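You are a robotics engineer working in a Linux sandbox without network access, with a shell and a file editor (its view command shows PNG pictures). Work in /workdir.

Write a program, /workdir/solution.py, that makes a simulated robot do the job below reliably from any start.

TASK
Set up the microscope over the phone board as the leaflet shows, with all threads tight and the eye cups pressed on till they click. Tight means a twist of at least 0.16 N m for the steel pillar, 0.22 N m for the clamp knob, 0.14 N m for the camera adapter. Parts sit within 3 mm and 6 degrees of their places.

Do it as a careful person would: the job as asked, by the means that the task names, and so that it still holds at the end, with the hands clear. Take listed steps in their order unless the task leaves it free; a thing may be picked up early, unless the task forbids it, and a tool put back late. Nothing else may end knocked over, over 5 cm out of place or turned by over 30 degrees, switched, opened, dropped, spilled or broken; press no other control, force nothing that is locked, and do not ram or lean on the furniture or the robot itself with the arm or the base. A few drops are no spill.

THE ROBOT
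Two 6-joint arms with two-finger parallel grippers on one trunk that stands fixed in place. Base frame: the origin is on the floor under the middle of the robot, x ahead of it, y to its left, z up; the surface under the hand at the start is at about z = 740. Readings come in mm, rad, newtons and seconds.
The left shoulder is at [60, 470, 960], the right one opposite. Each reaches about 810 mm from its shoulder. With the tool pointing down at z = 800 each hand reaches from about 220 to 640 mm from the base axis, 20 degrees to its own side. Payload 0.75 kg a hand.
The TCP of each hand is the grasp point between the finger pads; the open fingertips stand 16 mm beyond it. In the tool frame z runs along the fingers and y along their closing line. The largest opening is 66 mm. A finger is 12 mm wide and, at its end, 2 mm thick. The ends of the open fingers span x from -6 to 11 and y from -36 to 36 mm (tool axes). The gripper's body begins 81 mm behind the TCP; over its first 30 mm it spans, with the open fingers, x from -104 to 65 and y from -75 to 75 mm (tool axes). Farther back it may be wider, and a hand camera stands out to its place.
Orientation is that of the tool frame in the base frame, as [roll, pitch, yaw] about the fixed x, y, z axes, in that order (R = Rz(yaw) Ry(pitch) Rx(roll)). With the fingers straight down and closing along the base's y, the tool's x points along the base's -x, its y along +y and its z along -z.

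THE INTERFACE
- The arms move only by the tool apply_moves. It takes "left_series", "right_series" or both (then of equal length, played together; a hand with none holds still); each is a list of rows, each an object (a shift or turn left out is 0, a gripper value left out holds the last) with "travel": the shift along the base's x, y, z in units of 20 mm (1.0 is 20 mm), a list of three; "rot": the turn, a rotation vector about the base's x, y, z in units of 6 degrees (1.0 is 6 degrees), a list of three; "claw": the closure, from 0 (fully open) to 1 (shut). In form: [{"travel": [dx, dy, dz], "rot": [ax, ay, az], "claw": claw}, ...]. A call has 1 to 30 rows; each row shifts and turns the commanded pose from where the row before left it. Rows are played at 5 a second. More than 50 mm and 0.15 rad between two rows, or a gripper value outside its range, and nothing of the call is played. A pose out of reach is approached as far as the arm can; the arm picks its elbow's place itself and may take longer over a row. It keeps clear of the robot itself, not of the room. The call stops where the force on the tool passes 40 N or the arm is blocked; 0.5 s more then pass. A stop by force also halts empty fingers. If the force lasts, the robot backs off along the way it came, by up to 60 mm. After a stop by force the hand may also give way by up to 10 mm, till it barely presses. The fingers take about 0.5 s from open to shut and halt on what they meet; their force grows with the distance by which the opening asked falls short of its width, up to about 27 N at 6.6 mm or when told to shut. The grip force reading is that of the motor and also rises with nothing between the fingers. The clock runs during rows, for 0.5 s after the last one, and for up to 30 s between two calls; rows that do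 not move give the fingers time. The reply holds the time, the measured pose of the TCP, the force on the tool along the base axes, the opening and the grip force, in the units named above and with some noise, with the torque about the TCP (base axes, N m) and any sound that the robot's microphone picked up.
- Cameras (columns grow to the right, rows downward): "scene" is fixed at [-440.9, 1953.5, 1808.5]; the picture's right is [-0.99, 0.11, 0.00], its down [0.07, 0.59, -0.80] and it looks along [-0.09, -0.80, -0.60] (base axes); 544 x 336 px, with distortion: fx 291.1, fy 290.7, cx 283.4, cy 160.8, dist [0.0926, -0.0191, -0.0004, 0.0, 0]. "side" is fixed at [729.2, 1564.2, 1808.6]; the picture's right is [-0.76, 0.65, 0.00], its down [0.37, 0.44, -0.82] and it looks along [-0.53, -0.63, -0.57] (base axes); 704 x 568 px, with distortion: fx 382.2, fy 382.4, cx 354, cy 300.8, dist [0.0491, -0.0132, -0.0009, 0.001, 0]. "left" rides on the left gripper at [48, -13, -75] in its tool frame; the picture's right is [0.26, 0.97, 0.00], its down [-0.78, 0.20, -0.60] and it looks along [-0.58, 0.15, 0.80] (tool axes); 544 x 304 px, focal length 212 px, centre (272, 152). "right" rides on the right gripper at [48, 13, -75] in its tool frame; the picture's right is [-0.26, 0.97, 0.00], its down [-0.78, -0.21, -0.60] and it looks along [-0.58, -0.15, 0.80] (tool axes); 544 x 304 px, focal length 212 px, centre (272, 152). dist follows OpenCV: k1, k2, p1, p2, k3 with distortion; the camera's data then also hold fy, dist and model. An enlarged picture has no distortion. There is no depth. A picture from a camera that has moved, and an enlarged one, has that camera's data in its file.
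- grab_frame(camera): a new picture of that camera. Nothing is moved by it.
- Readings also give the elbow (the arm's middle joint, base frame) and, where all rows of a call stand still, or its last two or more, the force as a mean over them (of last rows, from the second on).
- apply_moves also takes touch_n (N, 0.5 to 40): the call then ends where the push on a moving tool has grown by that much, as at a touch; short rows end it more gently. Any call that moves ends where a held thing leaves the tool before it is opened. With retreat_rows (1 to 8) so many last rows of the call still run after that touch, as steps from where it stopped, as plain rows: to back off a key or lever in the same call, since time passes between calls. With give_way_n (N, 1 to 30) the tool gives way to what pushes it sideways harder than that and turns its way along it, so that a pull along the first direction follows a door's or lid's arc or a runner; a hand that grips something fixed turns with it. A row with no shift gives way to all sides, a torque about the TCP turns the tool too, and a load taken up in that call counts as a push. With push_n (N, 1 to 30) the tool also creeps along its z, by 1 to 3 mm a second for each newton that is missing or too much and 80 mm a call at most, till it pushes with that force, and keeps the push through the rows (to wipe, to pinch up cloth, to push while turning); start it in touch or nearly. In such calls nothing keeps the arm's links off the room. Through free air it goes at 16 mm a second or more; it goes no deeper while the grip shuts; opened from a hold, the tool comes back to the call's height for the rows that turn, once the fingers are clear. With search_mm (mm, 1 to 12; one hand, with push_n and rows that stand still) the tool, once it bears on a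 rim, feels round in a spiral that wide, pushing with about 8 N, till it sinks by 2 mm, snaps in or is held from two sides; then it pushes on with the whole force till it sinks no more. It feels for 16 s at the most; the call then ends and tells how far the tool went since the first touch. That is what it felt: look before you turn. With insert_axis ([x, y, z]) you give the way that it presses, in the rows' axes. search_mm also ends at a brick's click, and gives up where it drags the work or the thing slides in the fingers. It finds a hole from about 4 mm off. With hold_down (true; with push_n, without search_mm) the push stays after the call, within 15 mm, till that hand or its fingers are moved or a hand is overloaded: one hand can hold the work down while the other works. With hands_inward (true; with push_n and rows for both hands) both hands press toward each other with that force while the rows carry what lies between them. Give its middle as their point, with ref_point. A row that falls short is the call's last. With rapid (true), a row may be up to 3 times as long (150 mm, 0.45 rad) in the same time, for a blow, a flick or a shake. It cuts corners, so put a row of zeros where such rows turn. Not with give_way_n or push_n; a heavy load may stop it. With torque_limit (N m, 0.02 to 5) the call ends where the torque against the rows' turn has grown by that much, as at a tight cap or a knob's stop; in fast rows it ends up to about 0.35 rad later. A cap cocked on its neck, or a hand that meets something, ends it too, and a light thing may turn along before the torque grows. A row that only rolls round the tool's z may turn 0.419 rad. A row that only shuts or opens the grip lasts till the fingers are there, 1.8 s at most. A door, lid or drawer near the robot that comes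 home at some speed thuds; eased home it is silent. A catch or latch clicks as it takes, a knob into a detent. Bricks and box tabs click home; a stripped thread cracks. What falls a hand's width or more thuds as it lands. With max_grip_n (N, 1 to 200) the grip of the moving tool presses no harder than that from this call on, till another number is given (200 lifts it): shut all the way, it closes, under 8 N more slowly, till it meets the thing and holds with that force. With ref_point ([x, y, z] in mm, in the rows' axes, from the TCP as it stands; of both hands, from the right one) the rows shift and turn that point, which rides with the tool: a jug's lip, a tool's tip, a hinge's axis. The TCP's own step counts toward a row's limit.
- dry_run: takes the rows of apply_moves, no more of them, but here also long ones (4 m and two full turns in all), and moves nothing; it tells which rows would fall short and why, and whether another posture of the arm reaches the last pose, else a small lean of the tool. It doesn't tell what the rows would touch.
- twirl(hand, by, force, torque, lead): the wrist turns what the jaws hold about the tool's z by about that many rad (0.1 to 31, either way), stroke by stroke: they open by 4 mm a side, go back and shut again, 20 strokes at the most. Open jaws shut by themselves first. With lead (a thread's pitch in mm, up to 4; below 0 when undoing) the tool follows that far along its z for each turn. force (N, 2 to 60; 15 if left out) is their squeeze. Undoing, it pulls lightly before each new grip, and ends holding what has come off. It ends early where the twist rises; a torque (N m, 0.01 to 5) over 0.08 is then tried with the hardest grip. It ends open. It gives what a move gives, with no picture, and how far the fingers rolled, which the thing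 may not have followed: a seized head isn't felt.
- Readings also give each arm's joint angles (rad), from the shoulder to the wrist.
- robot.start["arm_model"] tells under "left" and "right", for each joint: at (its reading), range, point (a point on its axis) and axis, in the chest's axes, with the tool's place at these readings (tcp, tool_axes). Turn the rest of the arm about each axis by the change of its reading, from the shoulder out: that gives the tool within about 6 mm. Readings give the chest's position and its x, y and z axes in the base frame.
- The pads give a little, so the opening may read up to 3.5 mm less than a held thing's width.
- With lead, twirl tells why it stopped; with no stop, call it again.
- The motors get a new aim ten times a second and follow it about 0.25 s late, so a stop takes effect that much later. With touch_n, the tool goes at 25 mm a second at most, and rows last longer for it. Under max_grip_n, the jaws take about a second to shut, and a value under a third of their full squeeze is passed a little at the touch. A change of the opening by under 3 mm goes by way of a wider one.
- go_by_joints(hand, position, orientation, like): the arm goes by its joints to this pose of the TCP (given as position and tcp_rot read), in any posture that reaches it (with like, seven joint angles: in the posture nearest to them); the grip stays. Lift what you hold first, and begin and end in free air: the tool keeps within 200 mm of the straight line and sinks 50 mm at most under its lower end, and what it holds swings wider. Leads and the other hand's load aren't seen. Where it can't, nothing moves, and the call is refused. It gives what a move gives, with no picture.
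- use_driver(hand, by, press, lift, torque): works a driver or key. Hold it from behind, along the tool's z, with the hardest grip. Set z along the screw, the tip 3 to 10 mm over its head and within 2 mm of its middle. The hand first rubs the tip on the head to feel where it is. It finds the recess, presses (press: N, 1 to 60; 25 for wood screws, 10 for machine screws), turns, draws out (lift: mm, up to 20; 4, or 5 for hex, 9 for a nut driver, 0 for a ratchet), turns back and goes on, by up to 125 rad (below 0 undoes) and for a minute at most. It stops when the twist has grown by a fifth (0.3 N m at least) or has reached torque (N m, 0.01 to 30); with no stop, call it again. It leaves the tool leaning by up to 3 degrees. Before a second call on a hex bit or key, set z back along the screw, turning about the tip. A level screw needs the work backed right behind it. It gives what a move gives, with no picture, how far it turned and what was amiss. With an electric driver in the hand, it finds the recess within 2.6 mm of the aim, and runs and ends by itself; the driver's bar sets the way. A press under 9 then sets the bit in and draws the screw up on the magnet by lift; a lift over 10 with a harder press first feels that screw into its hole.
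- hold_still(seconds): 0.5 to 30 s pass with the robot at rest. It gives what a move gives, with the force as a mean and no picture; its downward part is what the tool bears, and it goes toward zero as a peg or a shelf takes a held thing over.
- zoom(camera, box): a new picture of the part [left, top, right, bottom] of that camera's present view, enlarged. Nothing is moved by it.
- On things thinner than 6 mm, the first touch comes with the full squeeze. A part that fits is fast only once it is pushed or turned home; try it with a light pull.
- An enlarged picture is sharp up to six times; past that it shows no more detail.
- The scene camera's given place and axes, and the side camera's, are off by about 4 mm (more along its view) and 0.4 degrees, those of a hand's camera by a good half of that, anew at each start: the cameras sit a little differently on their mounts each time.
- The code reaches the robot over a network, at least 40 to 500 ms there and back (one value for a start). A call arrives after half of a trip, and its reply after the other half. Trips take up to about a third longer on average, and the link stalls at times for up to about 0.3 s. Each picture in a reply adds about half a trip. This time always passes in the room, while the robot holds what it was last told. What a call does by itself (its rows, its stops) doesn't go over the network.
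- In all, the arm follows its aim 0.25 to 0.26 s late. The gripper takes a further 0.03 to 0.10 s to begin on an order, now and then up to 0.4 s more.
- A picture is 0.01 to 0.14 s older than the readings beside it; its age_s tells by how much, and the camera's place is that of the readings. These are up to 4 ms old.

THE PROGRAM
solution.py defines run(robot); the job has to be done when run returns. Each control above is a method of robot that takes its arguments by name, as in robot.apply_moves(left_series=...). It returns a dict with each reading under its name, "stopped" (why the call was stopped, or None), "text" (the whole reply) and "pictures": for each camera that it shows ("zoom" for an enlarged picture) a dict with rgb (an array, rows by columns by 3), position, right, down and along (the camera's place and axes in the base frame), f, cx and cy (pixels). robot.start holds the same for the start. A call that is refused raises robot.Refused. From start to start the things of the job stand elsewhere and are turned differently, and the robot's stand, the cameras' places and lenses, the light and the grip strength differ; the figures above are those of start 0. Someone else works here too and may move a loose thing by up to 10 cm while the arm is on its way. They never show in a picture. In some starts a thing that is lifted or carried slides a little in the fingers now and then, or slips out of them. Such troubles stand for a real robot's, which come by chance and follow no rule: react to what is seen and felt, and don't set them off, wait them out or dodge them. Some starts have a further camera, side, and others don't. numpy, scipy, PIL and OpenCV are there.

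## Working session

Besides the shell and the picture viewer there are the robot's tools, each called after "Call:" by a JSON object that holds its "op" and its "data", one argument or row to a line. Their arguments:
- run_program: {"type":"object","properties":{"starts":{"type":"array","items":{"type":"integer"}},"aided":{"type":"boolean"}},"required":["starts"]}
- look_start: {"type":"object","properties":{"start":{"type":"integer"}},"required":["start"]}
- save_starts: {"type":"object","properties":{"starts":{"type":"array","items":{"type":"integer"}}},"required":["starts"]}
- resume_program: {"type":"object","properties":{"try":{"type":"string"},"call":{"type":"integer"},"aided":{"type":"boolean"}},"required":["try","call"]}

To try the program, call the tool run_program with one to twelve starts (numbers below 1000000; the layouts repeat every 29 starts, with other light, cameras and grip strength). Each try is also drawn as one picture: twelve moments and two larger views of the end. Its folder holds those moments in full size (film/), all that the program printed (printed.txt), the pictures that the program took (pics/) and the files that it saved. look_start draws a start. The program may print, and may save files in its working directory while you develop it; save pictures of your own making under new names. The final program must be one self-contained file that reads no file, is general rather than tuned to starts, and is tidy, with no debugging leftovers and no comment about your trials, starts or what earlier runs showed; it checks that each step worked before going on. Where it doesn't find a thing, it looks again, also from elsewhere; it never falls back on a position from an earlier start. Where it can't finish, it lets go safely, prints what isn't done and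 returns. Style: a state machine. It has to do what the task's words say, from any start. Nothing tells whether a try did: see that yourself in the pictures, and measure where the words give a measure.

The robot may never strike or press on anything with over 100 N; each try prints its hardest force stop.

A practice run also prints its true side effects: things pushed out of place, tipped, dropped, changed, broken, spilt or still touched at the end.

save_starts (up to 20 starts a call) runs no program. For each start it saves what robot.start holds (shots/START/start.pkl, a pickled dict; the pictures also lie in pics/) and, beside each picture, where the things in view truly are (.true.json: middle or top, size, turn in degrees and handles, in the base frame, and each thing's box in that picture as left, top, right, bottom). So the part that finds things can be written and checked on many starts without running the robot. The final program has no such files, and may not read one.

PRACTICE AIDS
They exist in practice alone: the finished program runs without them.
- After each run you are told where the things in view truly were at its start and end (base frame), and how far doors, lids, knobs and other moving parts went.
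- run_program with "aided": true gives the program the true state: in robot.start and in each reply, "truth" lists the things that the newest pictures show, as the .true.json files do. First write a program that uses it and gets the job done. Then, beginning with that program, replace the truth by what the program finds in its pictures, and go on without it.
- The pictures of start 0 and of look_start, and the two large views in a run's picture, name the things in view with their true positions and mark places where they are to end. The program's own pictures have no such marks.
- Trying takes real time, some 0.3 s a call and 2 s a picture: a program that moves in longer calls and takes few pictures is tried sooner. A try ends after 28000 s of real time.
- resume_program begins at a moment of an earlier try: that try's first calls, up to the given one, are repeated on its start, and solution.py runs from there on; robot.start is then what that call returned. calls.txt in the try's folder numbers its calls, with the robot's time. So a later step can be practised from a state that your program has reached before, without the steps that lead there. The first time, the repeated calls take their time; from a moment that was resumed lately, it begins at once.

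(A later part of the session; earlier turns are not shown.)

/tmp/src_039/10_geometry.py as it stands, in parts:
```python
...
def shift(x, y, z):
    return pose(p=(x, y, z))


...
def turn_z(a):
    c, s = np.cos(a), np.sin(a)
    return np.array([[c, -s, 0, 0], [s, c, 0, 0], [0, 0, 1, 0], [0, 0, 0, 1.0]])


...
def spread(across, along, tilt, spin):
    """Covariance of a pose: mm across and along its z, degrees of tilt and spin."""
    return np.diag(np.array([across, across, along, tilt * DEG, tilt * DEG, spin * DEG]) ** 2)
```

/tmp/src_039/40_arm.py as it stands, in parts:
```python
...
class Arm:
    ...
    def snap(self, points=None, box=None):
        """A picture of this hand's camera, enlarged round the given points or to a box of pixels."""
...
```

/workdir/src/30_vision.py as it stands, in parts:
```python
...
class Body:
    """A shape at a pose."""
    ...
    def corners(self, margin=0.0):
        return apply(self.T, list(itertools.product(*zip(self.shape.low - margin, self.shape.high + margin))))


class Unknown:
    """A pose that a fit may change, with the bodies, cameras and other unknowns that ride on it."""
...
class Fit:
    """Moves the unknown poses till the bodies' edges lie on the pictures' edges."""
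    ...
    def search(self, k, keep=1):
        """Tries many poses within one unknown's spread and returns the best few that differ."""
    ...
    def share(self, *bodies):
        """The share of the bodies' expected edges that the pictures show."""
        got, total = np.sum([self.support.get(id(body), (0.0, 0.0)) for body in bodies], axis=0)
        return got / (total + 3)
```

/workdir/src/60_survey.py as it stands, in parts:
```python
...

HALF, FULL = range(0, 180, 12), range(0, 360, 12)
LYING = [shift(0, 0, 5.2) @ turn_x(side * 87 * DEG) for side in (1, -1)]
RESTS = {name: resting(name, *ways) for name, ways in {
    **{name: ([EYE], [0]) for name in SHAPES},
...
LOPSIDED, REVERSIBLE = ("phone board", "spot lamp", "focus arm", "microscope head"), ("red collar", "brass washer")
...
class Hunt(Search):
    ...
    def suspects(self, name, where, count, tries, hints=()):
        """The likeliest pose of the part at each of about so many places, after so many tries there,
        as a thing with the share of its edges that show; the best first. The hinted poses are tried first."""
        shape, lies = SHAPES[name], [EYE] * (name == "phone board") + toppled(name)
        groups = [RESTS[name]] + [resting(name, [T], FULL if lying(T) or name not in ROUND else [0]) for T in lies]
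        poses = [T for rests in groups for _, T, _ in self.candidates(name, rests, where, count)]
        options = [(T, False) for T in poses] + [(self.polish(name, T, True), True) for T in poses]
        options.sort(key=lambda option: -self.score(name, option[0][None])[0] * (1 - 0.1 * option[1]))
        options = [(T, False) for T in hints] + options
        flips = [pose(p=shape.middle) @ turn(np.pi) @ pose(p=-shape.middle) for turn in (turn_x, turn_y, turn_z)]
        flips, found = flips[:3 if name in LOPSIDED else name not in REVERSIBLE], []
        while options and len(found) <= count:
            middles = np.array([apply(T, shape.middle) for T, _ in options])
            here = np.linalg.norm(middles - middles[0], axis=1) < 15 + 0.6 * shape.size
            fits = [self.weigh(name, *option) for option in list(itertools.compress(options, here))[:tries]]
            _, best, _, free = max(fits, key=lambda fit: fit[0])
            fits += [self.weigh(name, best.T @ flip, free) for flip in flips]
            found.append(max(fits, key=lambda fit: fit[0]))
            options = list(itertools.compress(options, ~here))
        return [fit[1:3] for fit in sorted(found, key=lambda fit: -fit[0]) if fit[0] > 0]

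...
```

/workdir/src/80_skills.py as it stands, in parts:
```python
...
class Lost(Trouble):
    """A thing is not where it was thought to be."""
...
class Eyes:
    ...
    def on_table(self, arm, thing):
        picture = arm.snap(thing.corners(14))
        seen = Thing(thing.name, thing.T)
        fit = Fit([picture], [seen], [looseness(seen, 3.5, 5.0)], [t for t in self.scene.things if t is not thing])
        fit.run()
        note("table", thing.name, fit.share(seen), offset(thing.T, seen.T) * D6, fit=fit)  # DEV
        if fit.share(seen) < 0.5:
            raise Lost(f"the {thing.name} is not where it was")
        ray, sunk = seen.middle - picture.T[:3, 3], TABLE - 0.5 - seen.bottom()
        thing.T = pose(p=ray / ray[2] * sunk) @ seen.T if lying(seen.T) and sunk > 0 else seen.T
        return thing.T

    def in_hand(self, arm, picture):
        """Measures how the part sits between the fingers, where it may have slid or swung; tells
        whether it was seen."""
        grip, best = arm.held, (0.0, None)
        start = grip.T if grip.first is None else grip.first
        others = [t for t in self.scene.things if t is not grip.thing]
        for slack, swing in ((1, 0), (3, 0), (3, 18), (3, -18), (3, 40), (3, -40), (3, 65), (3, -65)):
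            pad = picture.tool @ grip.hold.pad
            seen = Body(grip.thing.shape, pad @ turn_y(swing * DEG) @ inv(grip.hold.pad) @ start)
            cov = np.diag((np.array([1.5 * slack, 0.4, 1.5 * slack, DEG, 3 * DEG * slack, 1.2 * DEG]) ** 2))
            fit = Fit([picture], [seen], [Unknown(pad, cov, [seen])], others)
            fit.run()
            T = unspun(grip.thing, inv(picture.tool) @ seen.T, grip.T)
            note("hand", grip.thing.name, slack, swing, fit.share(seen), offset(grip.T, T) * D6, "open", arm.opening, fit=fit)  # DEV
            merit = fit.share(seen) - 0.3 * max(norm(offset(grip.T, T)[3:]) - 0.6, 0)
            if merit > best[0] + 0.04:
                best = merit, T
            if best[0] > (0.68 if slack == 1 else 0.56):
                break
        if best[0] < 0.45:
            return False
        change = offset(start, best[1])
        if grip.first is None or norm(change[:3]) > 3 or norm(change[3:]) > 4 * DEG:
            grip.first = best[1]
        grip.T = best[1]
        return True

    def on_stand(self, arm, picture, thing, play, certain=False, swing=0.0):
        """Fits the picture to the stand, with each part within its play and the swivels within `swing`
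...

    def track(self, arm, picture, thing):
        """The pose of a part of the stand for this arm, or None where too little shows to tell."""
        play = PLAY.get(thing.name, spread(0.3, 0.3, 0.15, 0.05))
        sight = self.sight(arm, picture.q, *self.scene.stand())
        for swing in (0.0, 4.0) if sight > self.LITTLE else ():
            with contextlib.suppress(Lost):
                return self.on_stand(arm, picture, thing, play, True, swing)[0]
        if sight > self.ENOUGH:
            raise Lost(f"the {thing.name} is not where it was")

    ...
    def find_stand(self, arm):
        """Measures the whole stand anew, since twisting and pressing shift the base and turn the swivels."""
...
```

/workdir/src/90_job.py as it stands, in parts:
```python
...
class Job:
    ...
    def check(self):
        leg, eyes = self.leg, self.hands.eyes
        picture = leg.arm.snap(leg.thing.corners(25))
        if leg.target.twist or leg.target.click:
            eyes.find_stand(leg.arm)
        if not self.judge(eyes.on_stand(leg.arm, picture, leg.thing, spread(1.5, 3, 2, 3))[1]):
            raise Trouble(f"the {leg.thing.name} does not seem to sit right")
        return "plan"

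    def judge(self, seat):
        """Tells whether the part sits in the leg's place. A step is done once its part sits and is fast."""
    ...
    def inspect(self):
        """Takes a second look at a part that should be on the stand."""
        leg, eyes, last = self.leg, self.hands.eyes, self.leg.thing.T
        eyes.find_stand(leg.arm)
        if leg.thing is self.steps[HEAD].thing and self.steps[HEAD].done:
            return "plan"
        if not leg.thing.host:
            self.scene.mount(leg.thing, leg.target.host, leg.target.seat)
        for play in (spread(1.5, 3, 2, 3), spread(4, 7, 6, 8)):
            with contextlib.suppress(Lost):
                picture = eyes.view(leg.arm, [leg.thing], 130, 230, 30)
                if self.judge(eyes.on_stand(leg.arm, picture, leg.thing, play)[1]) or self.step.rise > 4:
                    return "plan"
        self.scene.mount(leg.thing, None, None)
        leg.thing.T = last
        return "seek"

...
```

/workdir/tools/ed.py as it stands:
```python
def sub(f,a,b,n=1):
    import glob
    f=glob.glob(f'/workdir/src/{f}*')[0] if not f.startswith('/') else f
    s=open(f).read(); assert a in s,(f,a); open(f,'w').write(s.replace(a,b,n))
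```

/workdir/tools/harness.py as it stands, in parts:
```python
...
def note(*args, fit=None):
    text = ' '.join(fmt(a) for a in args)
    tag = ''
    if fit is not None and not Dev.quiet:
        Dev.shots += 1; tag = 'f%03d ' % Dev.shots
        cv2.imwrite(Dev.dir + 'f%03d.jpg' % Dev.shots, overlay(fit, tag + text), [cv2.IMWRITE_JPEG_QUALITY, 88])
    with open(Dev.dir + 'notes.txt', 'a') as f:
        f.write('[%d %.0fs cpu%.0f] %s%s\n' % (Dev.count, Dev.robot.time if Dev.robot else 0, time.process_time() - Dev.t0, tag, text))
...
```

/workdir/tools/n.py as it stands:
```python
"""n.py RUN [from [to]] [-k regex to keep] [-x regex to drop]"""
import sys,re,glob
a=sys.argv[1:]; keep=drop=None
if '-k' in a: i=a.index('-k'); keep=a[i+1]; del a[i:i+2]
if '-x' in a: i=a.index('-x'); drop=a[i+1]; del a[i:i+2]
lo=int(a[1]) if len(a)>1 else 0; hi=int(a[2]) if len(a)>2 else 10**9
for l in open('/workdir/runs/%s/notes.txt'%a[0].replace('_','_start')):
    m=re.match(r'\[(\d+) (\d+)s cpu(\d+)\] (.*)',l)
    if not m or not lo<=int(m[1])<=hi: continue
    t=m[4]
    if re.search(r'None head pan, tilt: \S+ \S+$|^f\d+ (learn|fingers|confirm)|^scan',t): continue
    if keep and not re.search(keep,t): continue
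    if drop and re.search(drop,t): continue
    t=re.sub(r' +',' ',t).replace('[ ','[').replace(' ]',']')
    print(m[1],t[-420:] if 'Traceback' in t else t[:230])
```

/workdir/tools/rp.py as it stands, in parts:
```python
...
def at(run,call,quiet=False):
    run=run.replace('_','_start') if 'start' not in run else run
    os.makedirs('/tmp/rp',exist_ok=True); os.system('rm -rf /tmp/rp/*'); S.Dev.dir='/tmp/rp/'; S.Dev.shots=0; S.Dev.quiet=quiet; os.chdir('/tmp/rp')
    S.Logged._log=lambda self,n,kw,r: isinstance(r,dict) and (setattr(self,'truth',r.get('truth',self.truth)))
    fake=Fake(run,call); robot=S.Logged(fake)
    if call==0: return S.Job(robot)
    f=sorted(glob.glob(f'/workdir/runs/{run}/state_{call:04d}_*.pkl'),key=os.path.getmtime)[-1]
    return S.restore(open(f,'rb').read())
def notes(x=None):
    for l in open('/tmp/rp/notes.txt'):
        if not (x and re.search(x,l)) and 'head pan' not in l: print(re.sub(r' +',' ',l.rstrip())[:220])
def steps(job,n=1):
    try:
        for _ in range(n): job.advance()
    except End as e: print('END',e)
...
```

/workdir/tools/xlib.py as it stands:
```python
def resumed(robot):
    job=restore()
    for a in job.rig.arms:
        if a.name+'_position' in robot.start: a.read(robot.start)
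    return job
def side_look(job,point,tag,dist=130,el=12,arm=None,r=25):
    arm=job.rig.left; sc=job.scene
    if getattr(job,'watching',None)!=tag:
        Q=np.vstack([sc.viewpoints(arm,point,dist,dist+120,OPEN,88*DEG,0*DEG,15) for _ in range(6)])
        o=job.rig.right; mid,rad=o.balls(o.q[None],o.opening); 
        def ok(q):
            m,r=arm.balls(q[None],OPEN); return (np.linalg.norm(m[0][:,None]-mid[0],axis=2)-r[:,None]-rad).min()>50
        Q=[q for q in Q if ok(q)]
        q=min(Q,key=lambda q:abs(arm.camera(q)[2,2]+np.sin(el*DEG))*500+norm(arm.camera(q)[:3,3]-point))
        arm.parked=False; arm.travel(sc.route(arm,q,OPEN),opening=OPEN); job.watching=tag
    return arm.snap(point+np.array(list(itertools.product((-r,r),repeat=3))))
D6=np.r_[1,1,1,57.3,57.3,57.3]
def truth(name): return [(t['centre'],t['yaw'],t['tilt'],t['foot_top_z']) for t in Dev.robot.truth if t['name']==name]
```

```bash
cd /workdir && python3 tools/fm.py 042_start19 3 417 418 421 422 424 428; cat src/25_parts.py
```

```text
# --------------------------------------------------------------------------
# The kit. Each part's frame is at the foot of its axis, turned as the
# leaflet shows it built in, with the operator toward -x.
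# --------------------------------------------------------------------------

PLATE, STAGE_X, STUD_X, SOCKET_Y, SOCKET_FLOOR = 18.0, -15.0, 75.0, 66.0, 18.7
RING_X, PORT_X = -90.0, 12.4
TUBES = [shift(-42.6, y, 119.4) @ turn_y(-35 * DEG) for y in (31.2, -31.2)]
LAMP_HEAD = shift(0, 0, 69.3) @ turn_y(125 * DEG)


def add_rims(shape, frame, x, y, width, height, length, colour, weight):
    for side in (frame, frame @ turn_z(np.pi)):
        shape.box((-x - width, y, 0), (x + width, y + width, height), colour, side, weight=weight, foot=1)
        for edge in (-x - width, x):
            shape.box((edge, y - length, 0), (edge + width, y, height), colour, side, weight=weight, foot=1,
                      hidden=(1,))


def add_socket(shape, frame, outer, inner, height, colour):
    shape.box((-outer, -outer, 0), (outer, outer, height), colour, frame, foot=1)
    shape.solids.pop()
    for side in range(4):
        T = frame @ turn_z(side * np.pi / 2)
        shape.hull(list(itertools.product((inner, outer), (-outer, outer), (0, height))), colour, T)


def base_shape():
    s = Shape(2.0).box((-107.5, -85, 0), (107.5, 85, PLATE), WHITE, corner=14, fillet=2, foot=0.2)
    add_rims(s, shift(STAGE_X, 0, PLATE), 28.7, 44.8, 3.0, 3.0, 22.6, BLACK, 0.6)
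    for y in (SOCKET_Y, -SOCKET_Y):
        add_socket(s, shift(STAGE_X, y, PLATE), 9.1, 5.2, 16.0, BLACK)
    return s.lathe([(5, PLATE, PLATE + 11.7, METAL, 0, 1), (3.9, PLATE + 11.7, PLATE + 14.2, METAL)], shift(STUD_X, 0, 0), weight=0.5)


def mat_shape():
    s = Shape().box((-28, -44, 0), (28, 44, 8), CYAN, corner=3.8, fillet=0.6, foot=0.6)
    add_rims(s, shift(0, 0, 8), 13.6, 29.6, 2.0, 1.2, 13, CYAN, 0.15)
    return s


def board_shape():
    s = Shape(1.2).box((-13, -29, 0), (13, 29, 3.2), GREEN, corner=1.5, foot=0.8)
    s.box((-11, 3.1, 3.2), (11, 25.3, 4.6), METAL, foot=1)
    return s.box((-6, -14, 3.2), (6, -2, 4.2), BLACK, weight=0.6)


def lamp_shape():
    s = Shape(1.0).box((-5, -5, 0), (5, 5, 19.3), METAL, fillet=0.2, foot=1)
    s.lathe([(6.9, 19.3, 67, BLACK)], foot=1).lathe([(10, -8.7, 17.4, BLACK, 4.5, 0.5)], LAMP_HEAD, foot=1)
    return s.mark(LAMP_HEAD, 8.5, 17.4, WHITE)


def arm_shape():
    s = Shape().lathe([(18, 0, 40, WHITE)], bore=10.2).lathe([(33.1, 0, 18, WHITE)], shift(RING_X, 0, 0), bore=25.1)
    s.box((-56, -16, 0), (-13, 16, 38), WHITE, fillet=2, weight=0.6)
    s.box((-64, -12, 0), (-55, 12, 17.9), WHITE, weight=0)
    for side in (1, -1):
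        s.lathe([(15, 20, 34.7, BLACK, 1, 1)], shift(-37, 0, 20) @ turn_x(side * np.pi / 2), foot=1)
    return s


def head_shape():
    s = Shape().lathe([(24.8, 0, 44, BLACK, 2, 0), (29, 44, 52, WHITE)])
    s.hull([(x, side * y, z) for side in (1, -1) for x, y, z in (
        (26.5, 24, 55), (26.5, 24, 92.4), (-10, 24, 92.4), (-10, 24, 55), (-19.6, 14, 55), (-19.6, 14, 92.4))],
        WHITE, fillet=3.6, weight=0.3)
    s.lathe([(12.9, 96, 110, BLACK), (5, 110, 115.7, METAL), (3.9, 115.7, 118.2, METAL)], shift(PORT_X, 0, 0))
    for tube in TUBES:
        s.lathe([(16, -59.5, -23.8, WHITE, 2, 0), (14.45, -23.8, 0, BLACK)], tube, bore=11.8, floor=-23)
    return s


def holder_shape():
    s = Shape(2.0).box((-20, -50, 0), (20, 50, 4), GREY, fillet=0.5)
    for y in (30, -30):
        add_socket(s, shift(0, y, 4), 9, 5.4, 14, GREY)
    return s


def leaflet_shape():
    return Shape(6.0).box((0, -210, 0), (4, 210, 297), WHITE, turn_y(27.5 * DEG), foot=1)


SHAPES = {name: shape.done() for name, shape in {
    "base": base_shape(),
    "stage mat": mat_shape(),
    "phone board": board_shape(),
    "spot lamp": lamp_shape(),
    "steel pillar": Shape().lathe([(20, 0, 8, METAL), (14, 8, 95.3, METAL), (9.95, 95.3, 159.3, METAL, 0, 1.3),
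                                   (3.9, 159.3, 170.3, METAL), (3.1, 170.3, 173, METAL)]),
    "red collar": Shape(1.2).lathe([(18, 0, 25, RED)], bore=10.3),
    "focus arm": arm_shape(),
    "brass washer": Shape(1.2).lathe([(16, 0, 5, YELLOW)], bore=4.7),
    "clamp knob": Shape(1.2).lathe([(9.8, 0, 10.2, BLACK), (19.8, 10.2, 22, BLACK, 1.3, 1.3)]),
    "microscope head": head_shape(),
    "camera adapter": Shape(1.2).lathe([(15, 0, 34, METAL)], bore=11.8, floor=14).mark(turn_x(np.pi), 5, 0),
    "blue camera": Shape(1.2).lathe([(11.6, 0, 19, METAL, 2.5), (19, 19, 54, BLUE, 2, 2)]).mark(EYE, 14, 54, BLACK),
    "eyepiece": Shape(1.2).lathe([(11.6, 0, 21.5, METAL, 2.7), (15, 21.5, 35.7, BLACK, 1), (15, 35.7, 37.9, WHITE),
                                  (15, 37.9, 44, BLACK, 0, 0.5), (12.9, 44, 50, BLACK, 0, 1)]).mark(EYE, 9, 50, BLUE),
    "eye cup": Shape(1.2).lathe([(16.55, 0, 9, BLACK), (18, 9, 16, BLACK)], bore=13.25),
    "board rest": Shape(2.0).box((-30, -40, 0), (30, 40, 5.2), WHITE, corner=6, fillet=0.7).box(
        (-7, -20, 5.2), (7, 20, 12), BLACK, weight=0.5),
    "lamp holder": holder_shape(),
    "leaflet": leaflet_shape(),
}.items()}
PLAY = {"stage mat": spread(0.5, 0.2, 0.2, 0.8), "phone board": spread(0.8, 0.3, 0.3, 1.5),
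        "spot lamp": spread(0.3, 0.3, 1, 1.5), "focus arm": spread(0.25, 0.3, 0.35, 1.5),
        "brass washer": spread(0.9, 0.3, 0.4, 0.01), "microscope head": spread(0.3, 0.4, 0.4, 2)}
SWIVELS = ("focus arm", "microscope head")
WEIGHTS = {"steel pillar": 7.5, "focus arm": 2.0, "microscope head": 4.0, "blue camera": 0.8}


# --------------------------------------------------------------------------
# The gripper, in the tool frame
# --------------------------------------------------------------------------

OPEN, TIP = 66.0, 16.0
FINGER_SECTIONS = [(TIP, -1.3, 8.6, 0, 1.3), (-16, -12.3, 14.9, 2.8, 15.9), (-42, -21, 21, 5.1, 24),
                   (-48, -21, 29, 6, 23), (-58, -21, 29.5, 7, 23), (-81, -21, 22, 8, 21)]


def finger_shape(side):
    """The +y or -y finger when shut, from its cross-sections (z, x from, x to, y from, y to).
    Only the three edges of its end that a camera sees against the table are kept."""
    s = Shape(1.0)
    for sections, weight in ((FINGER_SECTIONS[:2], 1), (FINGER_SECTIONS[1:3], 0), (FINGER_SECTIONS[2:], 0)):
        s.hull([(x, side * y, z) for z, *spans in sections for x in spans[:2] for y in spans[2:]], BLACK, weight=weight)
    edges = s.done().edges
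    x, y, z = ((edges[:, 6:9] + edges[:, 9:12]) * (1, side, 1)).T
    s.edges = edges[(edges[:, 2] > -15.5) & (((y < -0.5) & ((z > 0.7) | (x < -0.5))) | ((y > 0.5) & (x > 0.5)))]
    return s


FINGERS = {side: finger_shape(side) for side in (1, -1)}


def finger_bodies(tool, opening):
    return [Body(shape, tool @ shift(0, side * opening / 2, 0), margin=1.0) for side, shape in FINGERS.items()]


def finger_balls():
    """Balls (x, y, z, radius) that fill the +y finger when shut."""
    balls, sections = [], np.array(FINGER_SECTIONS[::-1])
    for z in (14.8, 11.5, 7, 1, -6, -14, -24, -36, -50, -68):
        low, high, inner, outer = (np.interp(z, sections[:, 0], column) for column in sections.T[1:])
        radius = (outer - inner) / 2 + 0.2
        count = max(2, int((high - low) / (2 * radius + 2) + 0.8))
        balls += [(x, inner + radius, z, radius) for x in np.linspace(low + 0.8 * radius, high - 0.8 * radius, count)]
    return np.array(balls)


FINGER_BALLS = finger_balls()
PALM_BALLS = np.array([(x, y, -96, 21) for x in (-10, 12) for y in np.linspace(-60, 60, 7)]
                      + [(0, 0, -125, 33), (0, 0, -160, 37), (-45, 0, -135, 25), (-80, 0, -122, 33)], float)
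FOREARM_BALLS = np.array([(0, 0, z, 45) for z in np.linspace(0, 300, 7)])
```

View /tmp/m.png

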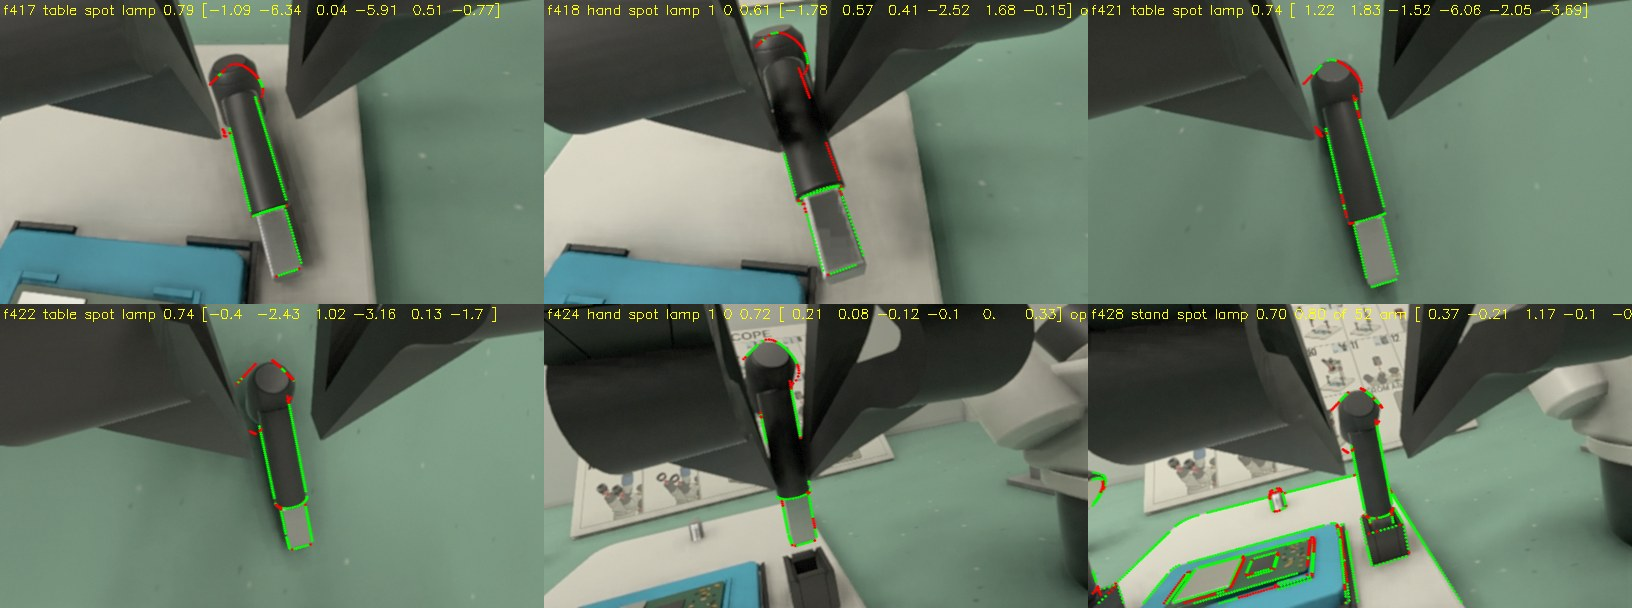

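```bash
cd /workdir && cat src/30_vision.py; cat tools/rp.py
```

```text
# --------------------------------------------------------------------------
# Pictures, and fitting shapes to their edges
# --------------------------------------------------------------------------

BINS = 8

# How the materials look beside the table top, on a log scale:
# (share, brightness, redness, blueness, and the spread of each).
TABLE_LOOK = [(0.85, 0, 0, 0, 0.15, 0.04, 0.035), (0.15, -0.45, 0.02, 0, 0.3, 0.05, 0.04)]
LOOKS = {
    BLACK: [(0.6, -0.8, 0.25, 0.1, 0.4, 0.07, 0.06), (0.4, -1.1, 0.1, 0.03, 0.3, 0.09, 0.06)],
    WHITE: [(0.65, 0.48, 0.27, 0.07, 0.17, 0.06, 0.06), (0.35, -0.1, 0.2, 0.06, 0.35, 0.08, 0.06)],
    METAL: [(0.4, -0.42, 0.04, 0.02, 0.22, 0.07, 0.05), (0.6, 0.05, 0.24, 0.1, 0.45, 0.08, 0.06)],
    RED: [(1.0, -0.7, 1.15, -0.03, 0.35, 0.3, 0.15)],
    YELLOW: [(1.0, 0.2, 0.27, -0.5, 0.35, 0.15, 0.22)],
    CYAN: [(1.0, 0.0, -0.52, 0.3, 0.25, 0.2, 0.09)],
    BLUE: [(1.0, -0.55, -0.3, 0.6, 0.35, 0.2, 0.2)],
    GREEN: [(0.7, -0.35, 0.1, -0.02, 0.25, 0.08, 0.07), (0.3, -0.2, 0.22, 0.02, 0.45, 0.1, 0.1)],
    GREY: [(1.0, -0.1, 0.25, 0.1, 0.3, 0.06, 0.05)],
    MIRROR: [(0.35, -0.05, 0, 0, 0.15, 0.04, 0.035), (0.4, -0.35, 0.04, 0.02, 0.22, 0.06, 0.05),
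             (0.25, 0.05, 0.2, 0.08, 0.45, 0.08, 0.06)],
}


def density(tones, look):
    return sum(row[0] / np.prod(row[4:]) * np.exp(-0.5 * (((tones - row[1:4]) / row[4:]) ** 2).sum(-1))
               for row in np.array(look, np.float32))


class Picture:
    """One picture with its lens. `T` is the camera's pose (x right, y down, z along), and
    `blockers` are the bodies that ride with the camera, given in its axes. `tint` is the
    table's redness and blueness in this camera."""

    def __init__(self, data, T, blockers=(), tint=None):
        self.rgb, self.T, self.blockers, self.tint = data["rgb"], T, list(blockers), tint
        self.f, self.centre = float(data["f"]), np.array([data["cx"], data["cy"]], float) - 0.5
        self.height, self.width = self.rgb.shape[:2]
        self._fields, self.depth, self.expected = {}, None, None

    def relief(self):
        """The picture's slopes along x and y, and the factor that gives them in units of its noise."""
        image = self.rgb.astype(np.float32)
        grey = image.mean(2, keepdims=True)
        gx, gy = self.slopes(cv2.GaussianBlur(grey + 1.5 * cv2.GaussianBlur(image - grey, (0, 0), 0.7), (0, 0), 0.9))
        boost = 60 / (cv2.GaussianBlur(grey, (0, 0), 1.5) + 22)
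        noise = max(0.35, float(np.percentile(np.sqrt((gx[::3, ::3] ** 2).mean(2)) * boost[::3, ::3], 45)))
        return gx, gy, boost / noise, noise

    def tones(self):
        """Brightness, redness and blueness on a log scale, at half size."""
        v = np.log(cv2.resize(self.rgb.astype(np.float32), None, fx=0.5, fy=0.5, interpolation=cv2.INTER_AREA) + 8)
        return np.stack([v.mean(-1), v[..., 0] - v[..., 1], v[..., 2] - v[..., 1]], -1)

    def clear(self):
        """Which half-size pixels the fingers leave free."""
        rays = self.rays(4)
        free = self.in_sight(self.T[:3, 3] + 500 * rays.reshape(-1, 3), [], None).reshape(rays.shape[:2])
        return cv2.resize(cv2.erode(free.astype(np.uint8), np.ones((3, 3))), self.tones.shape[1::-1]) > 0

    def table_tint(self):
        """The commonest redness and blueness among the pixels that look down at the table."""
        tints = self.tones[self.clear & (self.rays(2)[..., 2] < -0.7)][::7, 1:]
        some = tints[::max(1, len(tints) // 200)]
        near = np.linalg.norm(some[:, None] - tints, axis=2) < 0.06
        colourful = np.minimum(np.linalg.norm(some, axis=1), 0.2) ** 2
        return np.median(tints[near[np.argmax(near.sum(1) * colourful)]], axis=0)

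    def expect(self, bodies):
        """Notes for each half-size pixel the depth and the material of the known bodies there."""
        rays, eye = self.rays(2), self.T[:3, 3]
        nearest, expected = np.ones(rays.shape[:2]), np.full(rays.shape[:2], len(LOOKS))
        for body in bodies:
            back = inv(body.T)
            entries = body.shape.entries(apply(back, eye), apply(back, eye + 1500 * rays.reshape(-1, 3)))
            for solid, shares in zip(body.shape.solids, entries.reshape((-1,) + nearest.shape)):
                expected[shares < nearest], nearest = solid.colour, np.minimum(shares, nearest)
        self.depth, self.expected = np.pad(1500 * nearest * (rays @ self.T[:3, 2]), 1).astype(np.float32), expected

    def odds(self):
        """For each material and, last, for the table or whatever else is expected there: the log odds
        at each half-size pixel against the background."""
        tones, tint = self.tones[self.clear], self.tint
        for reach in (0.12, 0.08, 0.06):
            table = tones[np.linalg.norm(tones[:, 1:] - tint, axis=1) < reach]
            table = table if len(table) > 300 else tones * (1, 0, 0) + np.r_[-LOOKS[WHITE][0][1], self.tint]
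            tint = np.median(table[:, 1:], axis=0)
        tones = self.tones - np.r_[np.percentile(table[:, 0], 60), tint].astype(np.float32)
        materials = np.array([density(tones, look) for look in [LOOKS[k] for k in range(len(LOOKS))] + [TABLE_LOOK]])
        if self.expected is not None:
            materials[-1] = np.max([plane * cv2.dilate(np.uint8(self.expected == k), np.ones((5, 5)))
                                    for k, plane in enumerate(materials)], axis=0)
        background = 0.7 * materials[-1] + 0.3 * materials[:-1].mean(0) + 0.05
        odds = np.minimum(np.log(0.12 + 0.88 * (materials + 0.02) / background), 2.2) * self.clear
        return np.pad(odds, ((0, 0), (1, 1), (1, 1))).astype(np.float32)

    def likeness(self, shape, poses, odds=None):
        """For each pose, the evidence from the colours that the shape is there (per pixel of
        a plain picture)."""
        odds = self.odds if odds is None else odds
        T = (inv(self.T) @ poses).astype(np.float32)
        patches = shape.patches.astype(np.float32)
        x = T[:, :3, :3] @ patches[:, :3].T + T[:, :3, 3:]
        depth = np.maximum(x[:, 2], 20)
        area = np.maximum(-(T[:, :3, :3] @ patches[:, 3:6].T * x).sum(1), 0) * patches[:, 7] / depth ** 3
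        u, v = (np.clip((self.f * x[:, k] / depth + self.centre[k] + 0.5) / 2 + 1, 0, odds.shape[2 - k] - 1).astype(int)
                for k in (0, 1))
        shown = (x[:, 2] > 20) & (self.depth is None or depth < self.depth[v, u] + 4)
        return (odds[patches[:, 6].astype(int), v, u] * area * shown).sum(1) * 200 ** 2

    @staticmethod
    def slopes(image):
        return (cv2.Sobel(image, cv2.CV_32F, 1, 0, scale=0.125), cv2.Sobel(image, cv2.CV_32F, 0, 1, scale=0.125))

    def project(self, points):
        """Pixels of points given in the camera's axes."""
        return self.f * points[..., :2] / np.maximum(points[..., 2:], 1.0) + self.centre

    def pixels(self, points):
        """Pixels of points given in the base frame."""
        return self.project(apply(inv(self.T), points))

    def rays(self, step):
        """Lines of sight (base axes) through the middles of cells of so many pixels."""
        v, u = np.mgrid[:self.height // step, :self.width // step]
        flat = ((np.stack([u, v], -1) + 0.5) * step - 0.5 - self.centre) / self.f
        return unit(np.concatenate([flat, np.ones(u.shape + (1,))], -1)) @ self.T[:3, :3].T

    def inside(self, pixels, border=2):
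        return ((pixels > border) & (pixels + border < (self.width - 1, self.height - 1))).all(-1)

    def sample(self, image, pixels):
        flat = pixels.reshape(len(pixels), -1, 2).astype(np.float32)
        out = cv2.remap(image, flat[..., 0], flat[..., 1], cv2.INTER_LINEAR, borderMode=cv2.BORDER_REPLICATE)
        return out.reshape(pixels.shape[:-1] + (-1,))

    def field(self, scale):
        """For each edge direction, how near each pixel of the shrunk picture is to such an edge."""
        if scale not in self._fields:
            tone = np.log(self.rgb.astype(np.float32) + 22) * 60
            small = cv2.resize(tone, None, fx=1 / scale, fy=1 / scale, interpolation=cv2.INTER_AREA)
            gx, gy = self.slopes(cv2.GaussianBlur(1.5 * small - 0.5 * small.mean(2, keepdims=True), (0, 0), 0.8))
            xx, yy, xy = (gx * gx).mean(2), (gy * gy).mean(2), (gx * gy).mean(2)
            angle = 0.5 * np.arctan2(2 * xy, xx - yy)
            power = np.sqrt(xx + yy)
            v, u = np.mgrid[:len(small), :small.shape[1]].astype(np.float32)
            ridge = np.ones(power.shape, bool)
            for sign in (1, -1):
                ridge &= power >= cv2.remap(power, u + sign * np.cos(angle), v + sign * np.sin(angle),
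                                            cv2.INTER_LINEAR, borderMode=cv2.BORDER_REPLICATE)
            strength = ridge * power ** 2 / (power ** 2 + (4 * self.relief[3]) ** 2)
            planes = []
            for k in range(BINS):
                plane = (strength * np.cos(angle - k * np.pi / BINS) ** 12).astype(np.float32)
                near = np.minimum(cv2.GaussianBlur(plane, (0, 0), 1.3) * 3.3, 1)
                planes.append(near - 0.6 * cv2.GaussianBlur(near, (0, 0), 5))
            self._fields[scale] = np.array(planes)
        return self._fields[scale]

    def crossings(self, pixels, normals, reach):
        """The edges met along each normal: their distances and how clear they are."""
        s = np.arange(-reach - 1, reach + 2, dtype=float)
        tangents = normals[:, ::-1] * (1, -1)
        grid = (pixels[:, None, None] + s[:, None, None] * normals[:, None, None]
                + np.arange(-3, 4, 1.5)[:, None] * tangents[:, None, None])
        gx, gy = (self.sample(slope, grid).mean(2) for slope in self.relief[:2])
        nx, ny = normals[:, 0, None, None], normals[:, 1, None, None]
        across = np.sqrt(((gx * nx + gy * ny) ** 2).mean(2))
        along = ((gx * ny - gy * nx) ** 2).mean(2)[:, 1:-1]
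        a, b, c = across[:, :-2], across[:, 1:-1], across[:, 2:]
        peak = (b >= a) & (b > c) & self.inside(grid[:, 1:-1, 2], 1)
        place = s[1:-1] + np.clip(0.5 * (c - a) / np.maximum(2 * b - a - c, 1e-6), -0.5, 0.5)
        power = b * self.sample(self.relief[2], grid[:, 1:-1, 2])[..., 0]
        clear = peak * power ** 3 / (power ** 3 + 2.6 ** 3) * (b ** 2 / (b ** 2 + 4 * along + 1e-9)) ** 2
        clear *= 0.6 + 0.4 * power / (power + 12)
        best = np.argsort(-clear, axis=1)[:, :5]
        return np.take_along_axis(place, best, 1), np.take_along_axis(clear, best, 1)

    def in_sight(self, points, bodies, own):
        """Which points (base frame) no body hides from the camera."""
        eye = self.T[:3, 3]
        free = np.ones(len(points), bool)
        rays = unit(points - eye)
        for body in list(bodies) + [Body(b.shape, self.T @ b.T, b.margin) for b in self.blockers]:
            to = body.middle - eye
            near = free & (to @ to - np.maximum(rays @ to, 0) ** 2 < (body.shape.size + 3) ** 2)
            if near.any():
                back = inv(body.T)
                margin = 0.0 if body is own else body.margin
                free[near] = ~body.shape.hides(apply(back, eye), apply(back, points[near]), margin)
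        return free

    def outline(self, body, bodies):
        """The body's visible edge points: camera-frame points, pixels, normals, weights."""
        T = inv(self.T) @ body.T
        p, t, w, out, index = body.shape.outline(inv(T)[:3, 3])
        x = apply(T, p)
        pixels = self.project(x)
        keep = (x[:, 2] > 15) & self.inside(pixels, 4)
        keep[keep] = self.in_sight(apply(body.T, p[keep]), bodies, body)
        x, pixels = x[keep], pixels[keep]
        along = self.project(x + t[keep] @ T[:3, :3].T) - pixels
        length = np.linalg.norm(along, axis=1)
        w = w[keep] * np.minimum(length * body.shape.step / 6, 1)
        return x, pixels, unit(along[:, ::-1] * (1, -1)), w, index[keep]


class Body:
    """A shape at a pose."""

    def __init__(self, shape, T, margin=0.0):
        self.shape, self.T, self.margin = shape, T, margin

    @property
    def middle(self):
        return apply(self.T, self.shape.middle)

    def corners(self, margin=0.0):
        return apply(self.T, list(itertools.product(*zip(self.shape.low - margin, self.shape.high + margin))))


class Unknown:
    """A pose that a fit may change, with the bodies, cameras and other unknowns that ride on it."""

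    def __init__(self, T, cov, riders):
        self.T, self.start, self.info = T, T, np.linalg.inv(cov)
        self.cov, self.riders, self.children = cov, riders, []

    def place(self, T):
        move, self.T = T @ np.linalg.inv(self.T), T
        for rider in self.riders + self.children:
            rider.T = move @ rider.T
        for child in self.children:
            child.start = move @ child.start

    def carries(self, thing):
        return thing in self.riders


class Fit:
    """Moves the unknown poses till the bodies' edges lie on the pictures' edges."""

    def __init__(self, pictures, bodies, unknowns, others=()):
        self.pictures, self.bodies, self.unknowns = pictures, bodies, unknowns
        self.solids = list(bodies) + [b for b in others if not any(b is a for a in bodies)]
        self.support = {}

    def traces(self, only=None):
        """For each body in each picture: its edge points and how their pixels follow the unknowns."""
        for picture, body in itertools.product(self.pictures, self.bodies):
            signs = [u.carries(body) - u.carries(picture) for u in self.unknowns]
            if not any(signs) or (only is not None and not signs[only]):
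                continue
            x, pixels, normals, weights, index = picture.outline(body, self.solids)
            if len(x) < 3:
                continue
            lens = np.zeros((len(x), 2, 3))
            lens[:, 0, 0] = lens[:, 1, 1] = picture.f / x[:, 2]
            lens[:, :, 2] = -picture.f * x[:, :2] / x[:, 2:] ** 2
            flow = np.zeros((len(x), 2, 6 * len(signs)))
            for k, (unknown, sign) in enumerate(zip(self.unknowns, signs)):
                if sign:
                    T = inv(picture.T) @ unknown.T
                    rows = lens @ T[:3, :3]
                    local = apply(inv(T), x)[:, None]
                    flow[:, :, 6 * k:6 * k + 6] = sign * np.concatenate([rows, np.cross(local, rows)], 2)
            yield picture, body, pixels, normals, weights, flow, index

    def glance(self, k, rounds=10):
        """Brings a very unsure pose near by the colours alone."""
        unknown, rng = self.unknowns[k], np.random.default_rng(0)
        root, mean, scatter = np.linalg.cholesky(unknown.cov), np.zeros(6), 1.7 * np.eye(6)
        for _ in range(rounds):
            z = rng.multivariate_normal(mean, scatter, 1200)
            moves = unknown.T @ nudges(z @ root.T) @ inv(unknown.T)
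            score = np.zeros(len(z))
            for picture, body in itertools.product(self.pictures, self.bodies):
                if unknown.carries(body) != unknown.carries(picture):
                    way = moves if unknown.carries(body) else np.linalg.inv(moves)
                    score += picture.likeness(body.shape, way @ body.T)
            best = z[np.argsort(0.002 * abs(score.max()) * (z ** 2).sum(1) - score)[:60]]
            mean, scatter = best.mean(0), 1.5 * np.cov(best.T) + 1e-5 * np.eye(6)
        unknown.place(unknown.T @ nudge(root @ mean))
        unknown.cov = root @ (4 * scatter + 0.003 * np.eye(6)) @ root.T

    def search(self, k, keep=1):
        """Tries many poses within one unknown's spread and returns the best few that differ."""
        unknown, rng = self.unknowns[k], np.random.default_rng(0)
        traces = [(p, px, n, w, flow[:, :, 6 * k:6 * k + 6]) for p, _, px, n, w, flow, _ in self.traces(k)]
        if not traces:
            return [unknown.T]
        every = max(1, sum(len(t[1]) for t in traces) // 220)
        traces = [(p, px[::every], n[::every], w[::every], flow[::every]) for p, px, n, w, flow in traces]
        root = np.linalg.cholesky(unknown.cov)
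        across = np.vstack([np.einsum("nk,nkj->nj", n, flow) for _, _, n, _, flow in traces]) @ root
        _, gain, axes = np.linalg.svd(across / np.sqrt(len(across)), full_matrices=False)
        if gain[0] < 0.8:
            return [unknown.T]

        def score(z, scale):
            total = -0.012 * np.maximum((z ** 2).sum(1) - 6, 0) * sum(t[3].sum() for t in traces) / 6
            delta = (z @ axes @ root.T).astype(np.float32)
            for picture, pixels, normals, weights, flow in traces:
                field = picture.field(scale)
                moved = pixels[..., None].astype(np.float32) + flow.astype(np.float32) @ delta.T
                u, v = ((moved + 0.5) / scale).astype(int).transpose(1, 0, 2)
                bins = np.round(np.arctan2(normals[:, 1], normals[:, 0]) / np.pi * BINS).astype(int) % BINS
                there = (u >= 0) & (v >= 0) & (u < field.shape[2]) & (v < field.shape[1])
                total += weights @ (field[bins[:, None], v * there, u * there] * there)
            return total

        scale = next(s for s in (1, 2, 3, 4, 6) if s == 6 or np.prod(np.maximum(gain * 2.2 / s, 1)) < 2500)
        z = rng.normal(size=(3000, len(gain))) * np.where(gain > 0.7 * scale, 1.25, 0.3)
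        z[0] = 0
        while True:
            for size in (1.2, 0.6):
                z = self.distinct(z, score(z, scale), gain / scale, 8)
                step = np.minimum(size * scale / gain, 0.7)
                z = np.vstack([z, np.repeat(z, 70, 0) + rng.normal(size=(70 * len(z), len(gain))) * step])
            if scale == 1:
                break
            scale //= 2
        z = self.distinct(z, score(z, 1), gain / 1.5, keep)
        return [unknown.T @ nudge(root @ axes.T @ row) for row in z]

    @staticmethod
    def distinct(z, scores, gain, count):
        z, chosen = z[np.argsort(-scores)], []
        while len(z) and len(chosen) < count:
            chosen.append(z[0])
            z = z[np.linalg.norm((z - z[0]) * gain, axis=1) > 1.5]
        return np.array(chosen)

    def refine(self, widths=(3.0, 1.8, 1.1, 0.8)):
        """Gauss-Newton on softly chosen edges; returns the evidence for the result."""
        size = 6 * len(self.unknowns)
        prior = block_diag(*[u.info for u in self.unknowns])
        for width in widths:
            self.rows = []
            for picture, body, pixels, normals, weights, flow, index in self.traces():
                places, clear = picture.crossings(pixels, normals, int(2.5 * width + 2))
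                self.rows.append((picture, body, np.einsum("nk,nkj->nj", normals, flow), places, clear, weights,
                                  pixels, normals, index))
            self.support = {}
            if not self.rows:
                return -np.inf
            J, places, clear, weights = (np.concatenate([r[k] for r in self.rows]) for k in (2, 3, 4, 5))
            away = np.concatenate([offset(u.start, u.T) for u in self.unknowns])
            delta = np.zeros(size)
            for _ in range(5):
                gaps = places - (J @ delta)[:, None]
                match = clear * np.exp(-0.5 * (gaps / width) ** 2)
                found = match.sum(1)
                trust = weights * found / (found + 0.25) * 0.25 / width ** 2
                gap = (match * gaps).sum(1) / (found + 1e-9)
                seen = (J.T * trust) @ J
                delta += np.linalg.solve(seen + prior, J.T @ (trust * gap) - prior @ (away + delta))
            for k, unknown in enumerate(self.unknowns):
                unknown.place(unknown.T @ nudge(delta[6 * k:6 * k + 6]))
        self.cov, self.seen = np.linalg.inv(seen + prior), seen
        hit = np.minimum((clear * np.exp(-0.5 * (gaps / 1.2) ** 2)).max(1) / 0.7, 1)
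        ends = np.cumsum([len(r[5]) for r in self.rows])
        for row, hits in zip(self.rows, np.split(hit, ends[:-1])):
            got, total = self.support.get(id(row[1]), (0.0, 0.0))
            self.support[id(row[1])] = (got + hits @ row[5], total + row[5].sum())
        away = away + delta
        self.surprise = float(np.sqrt(away @ prior @ away))
        return float((hit - 0.3) @ weights) - 0.5 * self.surprise ** 2

    def run(self, tries=3):
        """Searches each unknown in turn, then refines all of them together."""
        best = -np.inf
        for k, unknown in enumerate(self.unknowns):
            before, results = [u.T for u in self.unknowns], []
            for T in self.search(k, tries):
                for u, old in zip(self.unknowns, before):
                    u.place(old)
                unknown.place(T)
                alone = Fit(self.pictures, self.bodies, [unknown], self.solids)
                results.append((alone.refine((2.5, 1.2)), unknown.T))
            unknown.place(max(results, key=lambda r: r[0])[1])
        return max(best, self.refine((1.8, 1.1, 0.8)))

    def share(self, *bodies):
        """The share of the bodies' expected edges that the pictures show."""
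        got, total = np.sum([self.support.get(id(body), (0.0, 0.0)) for body in bodies], axis=0)
        return got / (total + 3)
"""offline replay: from rp import *; job=at('028_start9',392); job.advance() ..."""
import glob,pickle,sys,types,hashlib,re,os
import numpy as np,cv2
from PIL import Image
np.set_printoptions(precision=2,suppress=True,linewidth=170)
S=types.ModuleType('sol'); sys.modules['sol']=S
for f in sorted(glob.glob('/workdir/src/*.py'))+['/workdir/tools/harness.py','/workdir/tools/xlib.py']:
    exec(compile(open(f).read(),f,'exec'),S.__dict__)
def calls(run):
    out=[]
    with open(f'/workdir/runs/{run}/calls.pkl','rb') as f:
        while True:
            try: out.append(pickle.load(f))
            except EOFError: return out
def first(run): return int(re.match(r'\[(\d+)',open(f'/workdir/runs/{run}/notes.txt').readline()).group(1))
def index(run):
    p=f'/workdir/runs/{run}/md5.pkl'
    if not os.path.exists(p):
        pickle.dump({hashlib.md5(np.ascontiguousarray(np.array(Image.open(f).convert('RGB')))).hexdigest():f for f in glob.glob(f'/workdir/runs/{run}/pics/*.png')},open(p,'wb'))
    return pickle.load(open(p,'rb'))
class End(BaseException): pass
class Fake:
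    class Refused(Exception): pass
    def __init__(self,run,at):
        self.C,self.k0,self.ix=calls(run),first(run),index(run); self.k=at-self.k0; self.start=self.reply(0)
    def reply(self,k):
        r=self.C[k][2]
        if isinstance(r,str): raise self.Refused(r)
        r=dict(r); r['pictures']={n:{**p,'rgb':np.array(Image.open(self.ix[p['rgb']]).convert('RGB'))} for n,p in r['pictures'].items() if p['rgb'] in self.ix}
        return r
    def __getattr__(self,name):
        def call(**kw):
            self.k+=1
            if self.k>=len(self.C) or self.C[self.k][0]!=name: raise End(f'call {self.k+self.k0}: {name}')
            return self.reply(self.k)
        return call
def at(run,call,quiet=False):
    run=run.replace('_','_start') if 'start' not in run else run
    os.makedirs('/tmp/rp',exist_ok=True); os.system('rm -rf /tmp/rp/*'); S.Dev.dir='/tmp/rp/'; S.Dev.shots=0; S.Dev.quiet=quiet; os.chdir('/tmp/rp')
    S.Logged._log=lambda self,n,kw,r: isinstance(r,dict) and (setattr(self,'truth',r.get('truth',self.truth)))
    fake=Fake(run,call); robot=S.Logged(fake)
    if call==0: return S.Job(robot)
    f=sorted(glob.glob(f'/workdir/runs/{run}/state_{call:04d}_*.pkl'),key=os.path.getmtime)[-1]
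    return S.restore(open(f,'rb').read())
def notes(x=None):
    for l in open('/tmp/rp/notes.txt'):
        if not (x and re.search(x,l)) and 'head pan' not in l: print(re.sub(r' +',' ',l.rstrip())[:220])
def steps(job,n=1):
    try:
        for _ in range(n): job.advance()
    except End as e: print('END',e)
def mont(files,cols,out='/tmp/m.png'):
    ims=[cv2.imread(f) if isinstance(f,str) else f for f in files]
    H=max(i.shape[0] for i in ims);W=max(i.shape[1] for i in ims); rows=(len(ims)+cols-1)//cols
    M=np.zeros((rows*H,cols*W,3),np.uint8)
    for k,im in enumerate(ims): M[k//cols*H:k//cols*H+im.shape[0],k%cols*W:k%cols*W+im.shape[1]]=im
    cv2.imwrite(out,M)
def show(cols,*ns): mont(['/tmp/rp/f%03d.jpg'%n for n in ns],cols)
```

```bash
cd /workdir && tools/py - <<'E'
from ed import sub
sub('80','''        if fit.share(seen) < 0.5:
            raise Lost(f"the {thing.name} is not where it was")
        ray,''','''        if fit.share(seen) < 0.5 or self.quarter(picture, thing, seen.T) is not QUARTERS[0]:
            raise Lost(f"the {thing.name} is not where it was")
        ray,''')
sub('80','''    def in_hand(self, arm, picture):''','''    def quarter(self, picture, thing, T):
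        """A lamp's square foot looks alike from four sides; tells by its head how it is turned from T."""
        shares, others = [], [t for t in self.scene.things if t is not thing]
        for turn in QUARTERS if thing.name == "spot lamp" else ():
            seen = Body(thing.shape, T @ turn)
            fit = Fit([picture], [seen], [Unknown(seen.T @ shift(0, 0, 30), spread(1.5, 1.5, 3, 4), [seen])], others)
            fit.run(2)
            shares.append(fit.share(seen) - 0.06 * (turn is not QUARTERS[0]))
            note("quarter", len(shares), fit.share(seen), fit=fit)  # DEV
        return QUARTERS[np.argmax(shares or 0)]

    def in_hand(self, arm, picture):''')
sub('60','''HALF, FULL = range(0, 180, 12), range(0, 360, 12)
''','''HALF, FULL = range(0, 180, 12), range(0, 360, 12)
QUARTERS = [turn_z(k * np.pi / 2) for k in range(4)]
''')
sub('60','''        flips, found = flips[:3 if name in LOPSIDED else name not in REVERSIBLE], []
''','''        flips, found = flips[:3 if name in LOPSIDED else name not in REVERSIBLE], []
        flips = flips[:2] + QUARTERS[1:] if name == "spot lamp" else flips
''')
sub('90','''        picture = leg.arm.snap(leg.thing.corners(25))
        if leg.target.twist or leg.target.click:
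            eyes.find_stand(leg.arm)
        if not self.judge(eyes.on_stand(leg.arm, picture, leg.thing, spread(1.5, 3, 2, 3))[1]):
''','''        picture = leg.arm.snap(leg.thing.corners(25))
        if leg.target.twist or leg.target.click:
            eyes.find_stand(leg.arm)
        if not self.judge(eyes.seat(leg.arm, picture, leg.thing, spread(1.5, 3, 2, 3))):
''')
sub('90','''                if self.judge(eyes.on_stand(leg.arm, picture, leg.thing, play)[1]) or self.step.rise > 4:''','''                if self.judge(eyes.seat(leg.arm, picture, leg.thing, play)) or self.step.rise > 4:''')
sub('80','''    def track(self, arm, picture, thing):''','''    def seat(self, arm, picture, thing, play):
        """How a part of the stand sits on its host."""
        T, seat = self.on_stand(arm, picture, thing, play)
        return seat @ self.quarter(picture, thing, T)

    def track(self, arm, picture, thing):''')
E
cat > /tmp/q.py <<'E'
from rp import *
def run(r,c,n=1):
    job=at(r,c); steps(job,n)
    L=[l for l in open('/tmp/rp/notes.txt') if 'quarter' in l or ' table spot' in l or 'stand spot' in l]
    print(r,c,job.state,[re.search(r'(quarter \d|lamp) (\S+)',l).group(2) for l in L])
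for r,c in eval(sys.argv[1]): run(r,c)
E
tools/py /tmp/q.py "[('042_19',683),('042_19',702),('042_19',705),('042_19',741)]"; for r in 8 11 15 2 10 12; do python3 tools/n.py 038_$r -k 'STATE (take|check|release) spot' | awk '{printf "%s:%s ",$1,$3}'; echo; done
```

```text
042_19 683 hover ['0.79', '0.79', '0.60', '0.74', '0.84']
In the state 'release': the spot lamp is not where it was.
042_19 702 recover ['0.74', '0.75', '0.60', '0.74', '0.82']
042_19 705 hover ['0.74', '0.73', '0.53', '0.72', '0.78']
In the state 'check': the spot lamp does not seem to sit right.
042_19 741 recover ['0.70', '0.72', '0.52', '0.62', '0.85']
212:take 239:release 241:check 242:take 265:release 267:check 268:take 290:release 292:check 
172:take 196:release 198:check 199:take 222:release 224:check 225:take 275:release 277:check 
194:take 224:release 226:check 227:take 250:release 252:check 253:take 289:release 291:check 
192:take 306:release 308:check 309:take 336:release 338:check 339:take 364:release 366:check 
195:take 219:release 221:check 222:take 251:release 253:check 254:take 276:release 279:take 307:release 309:check 
202:take 227:take 253:release 255:check 256:take 282:release 284:check 285:take 311:release 313:check 
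```

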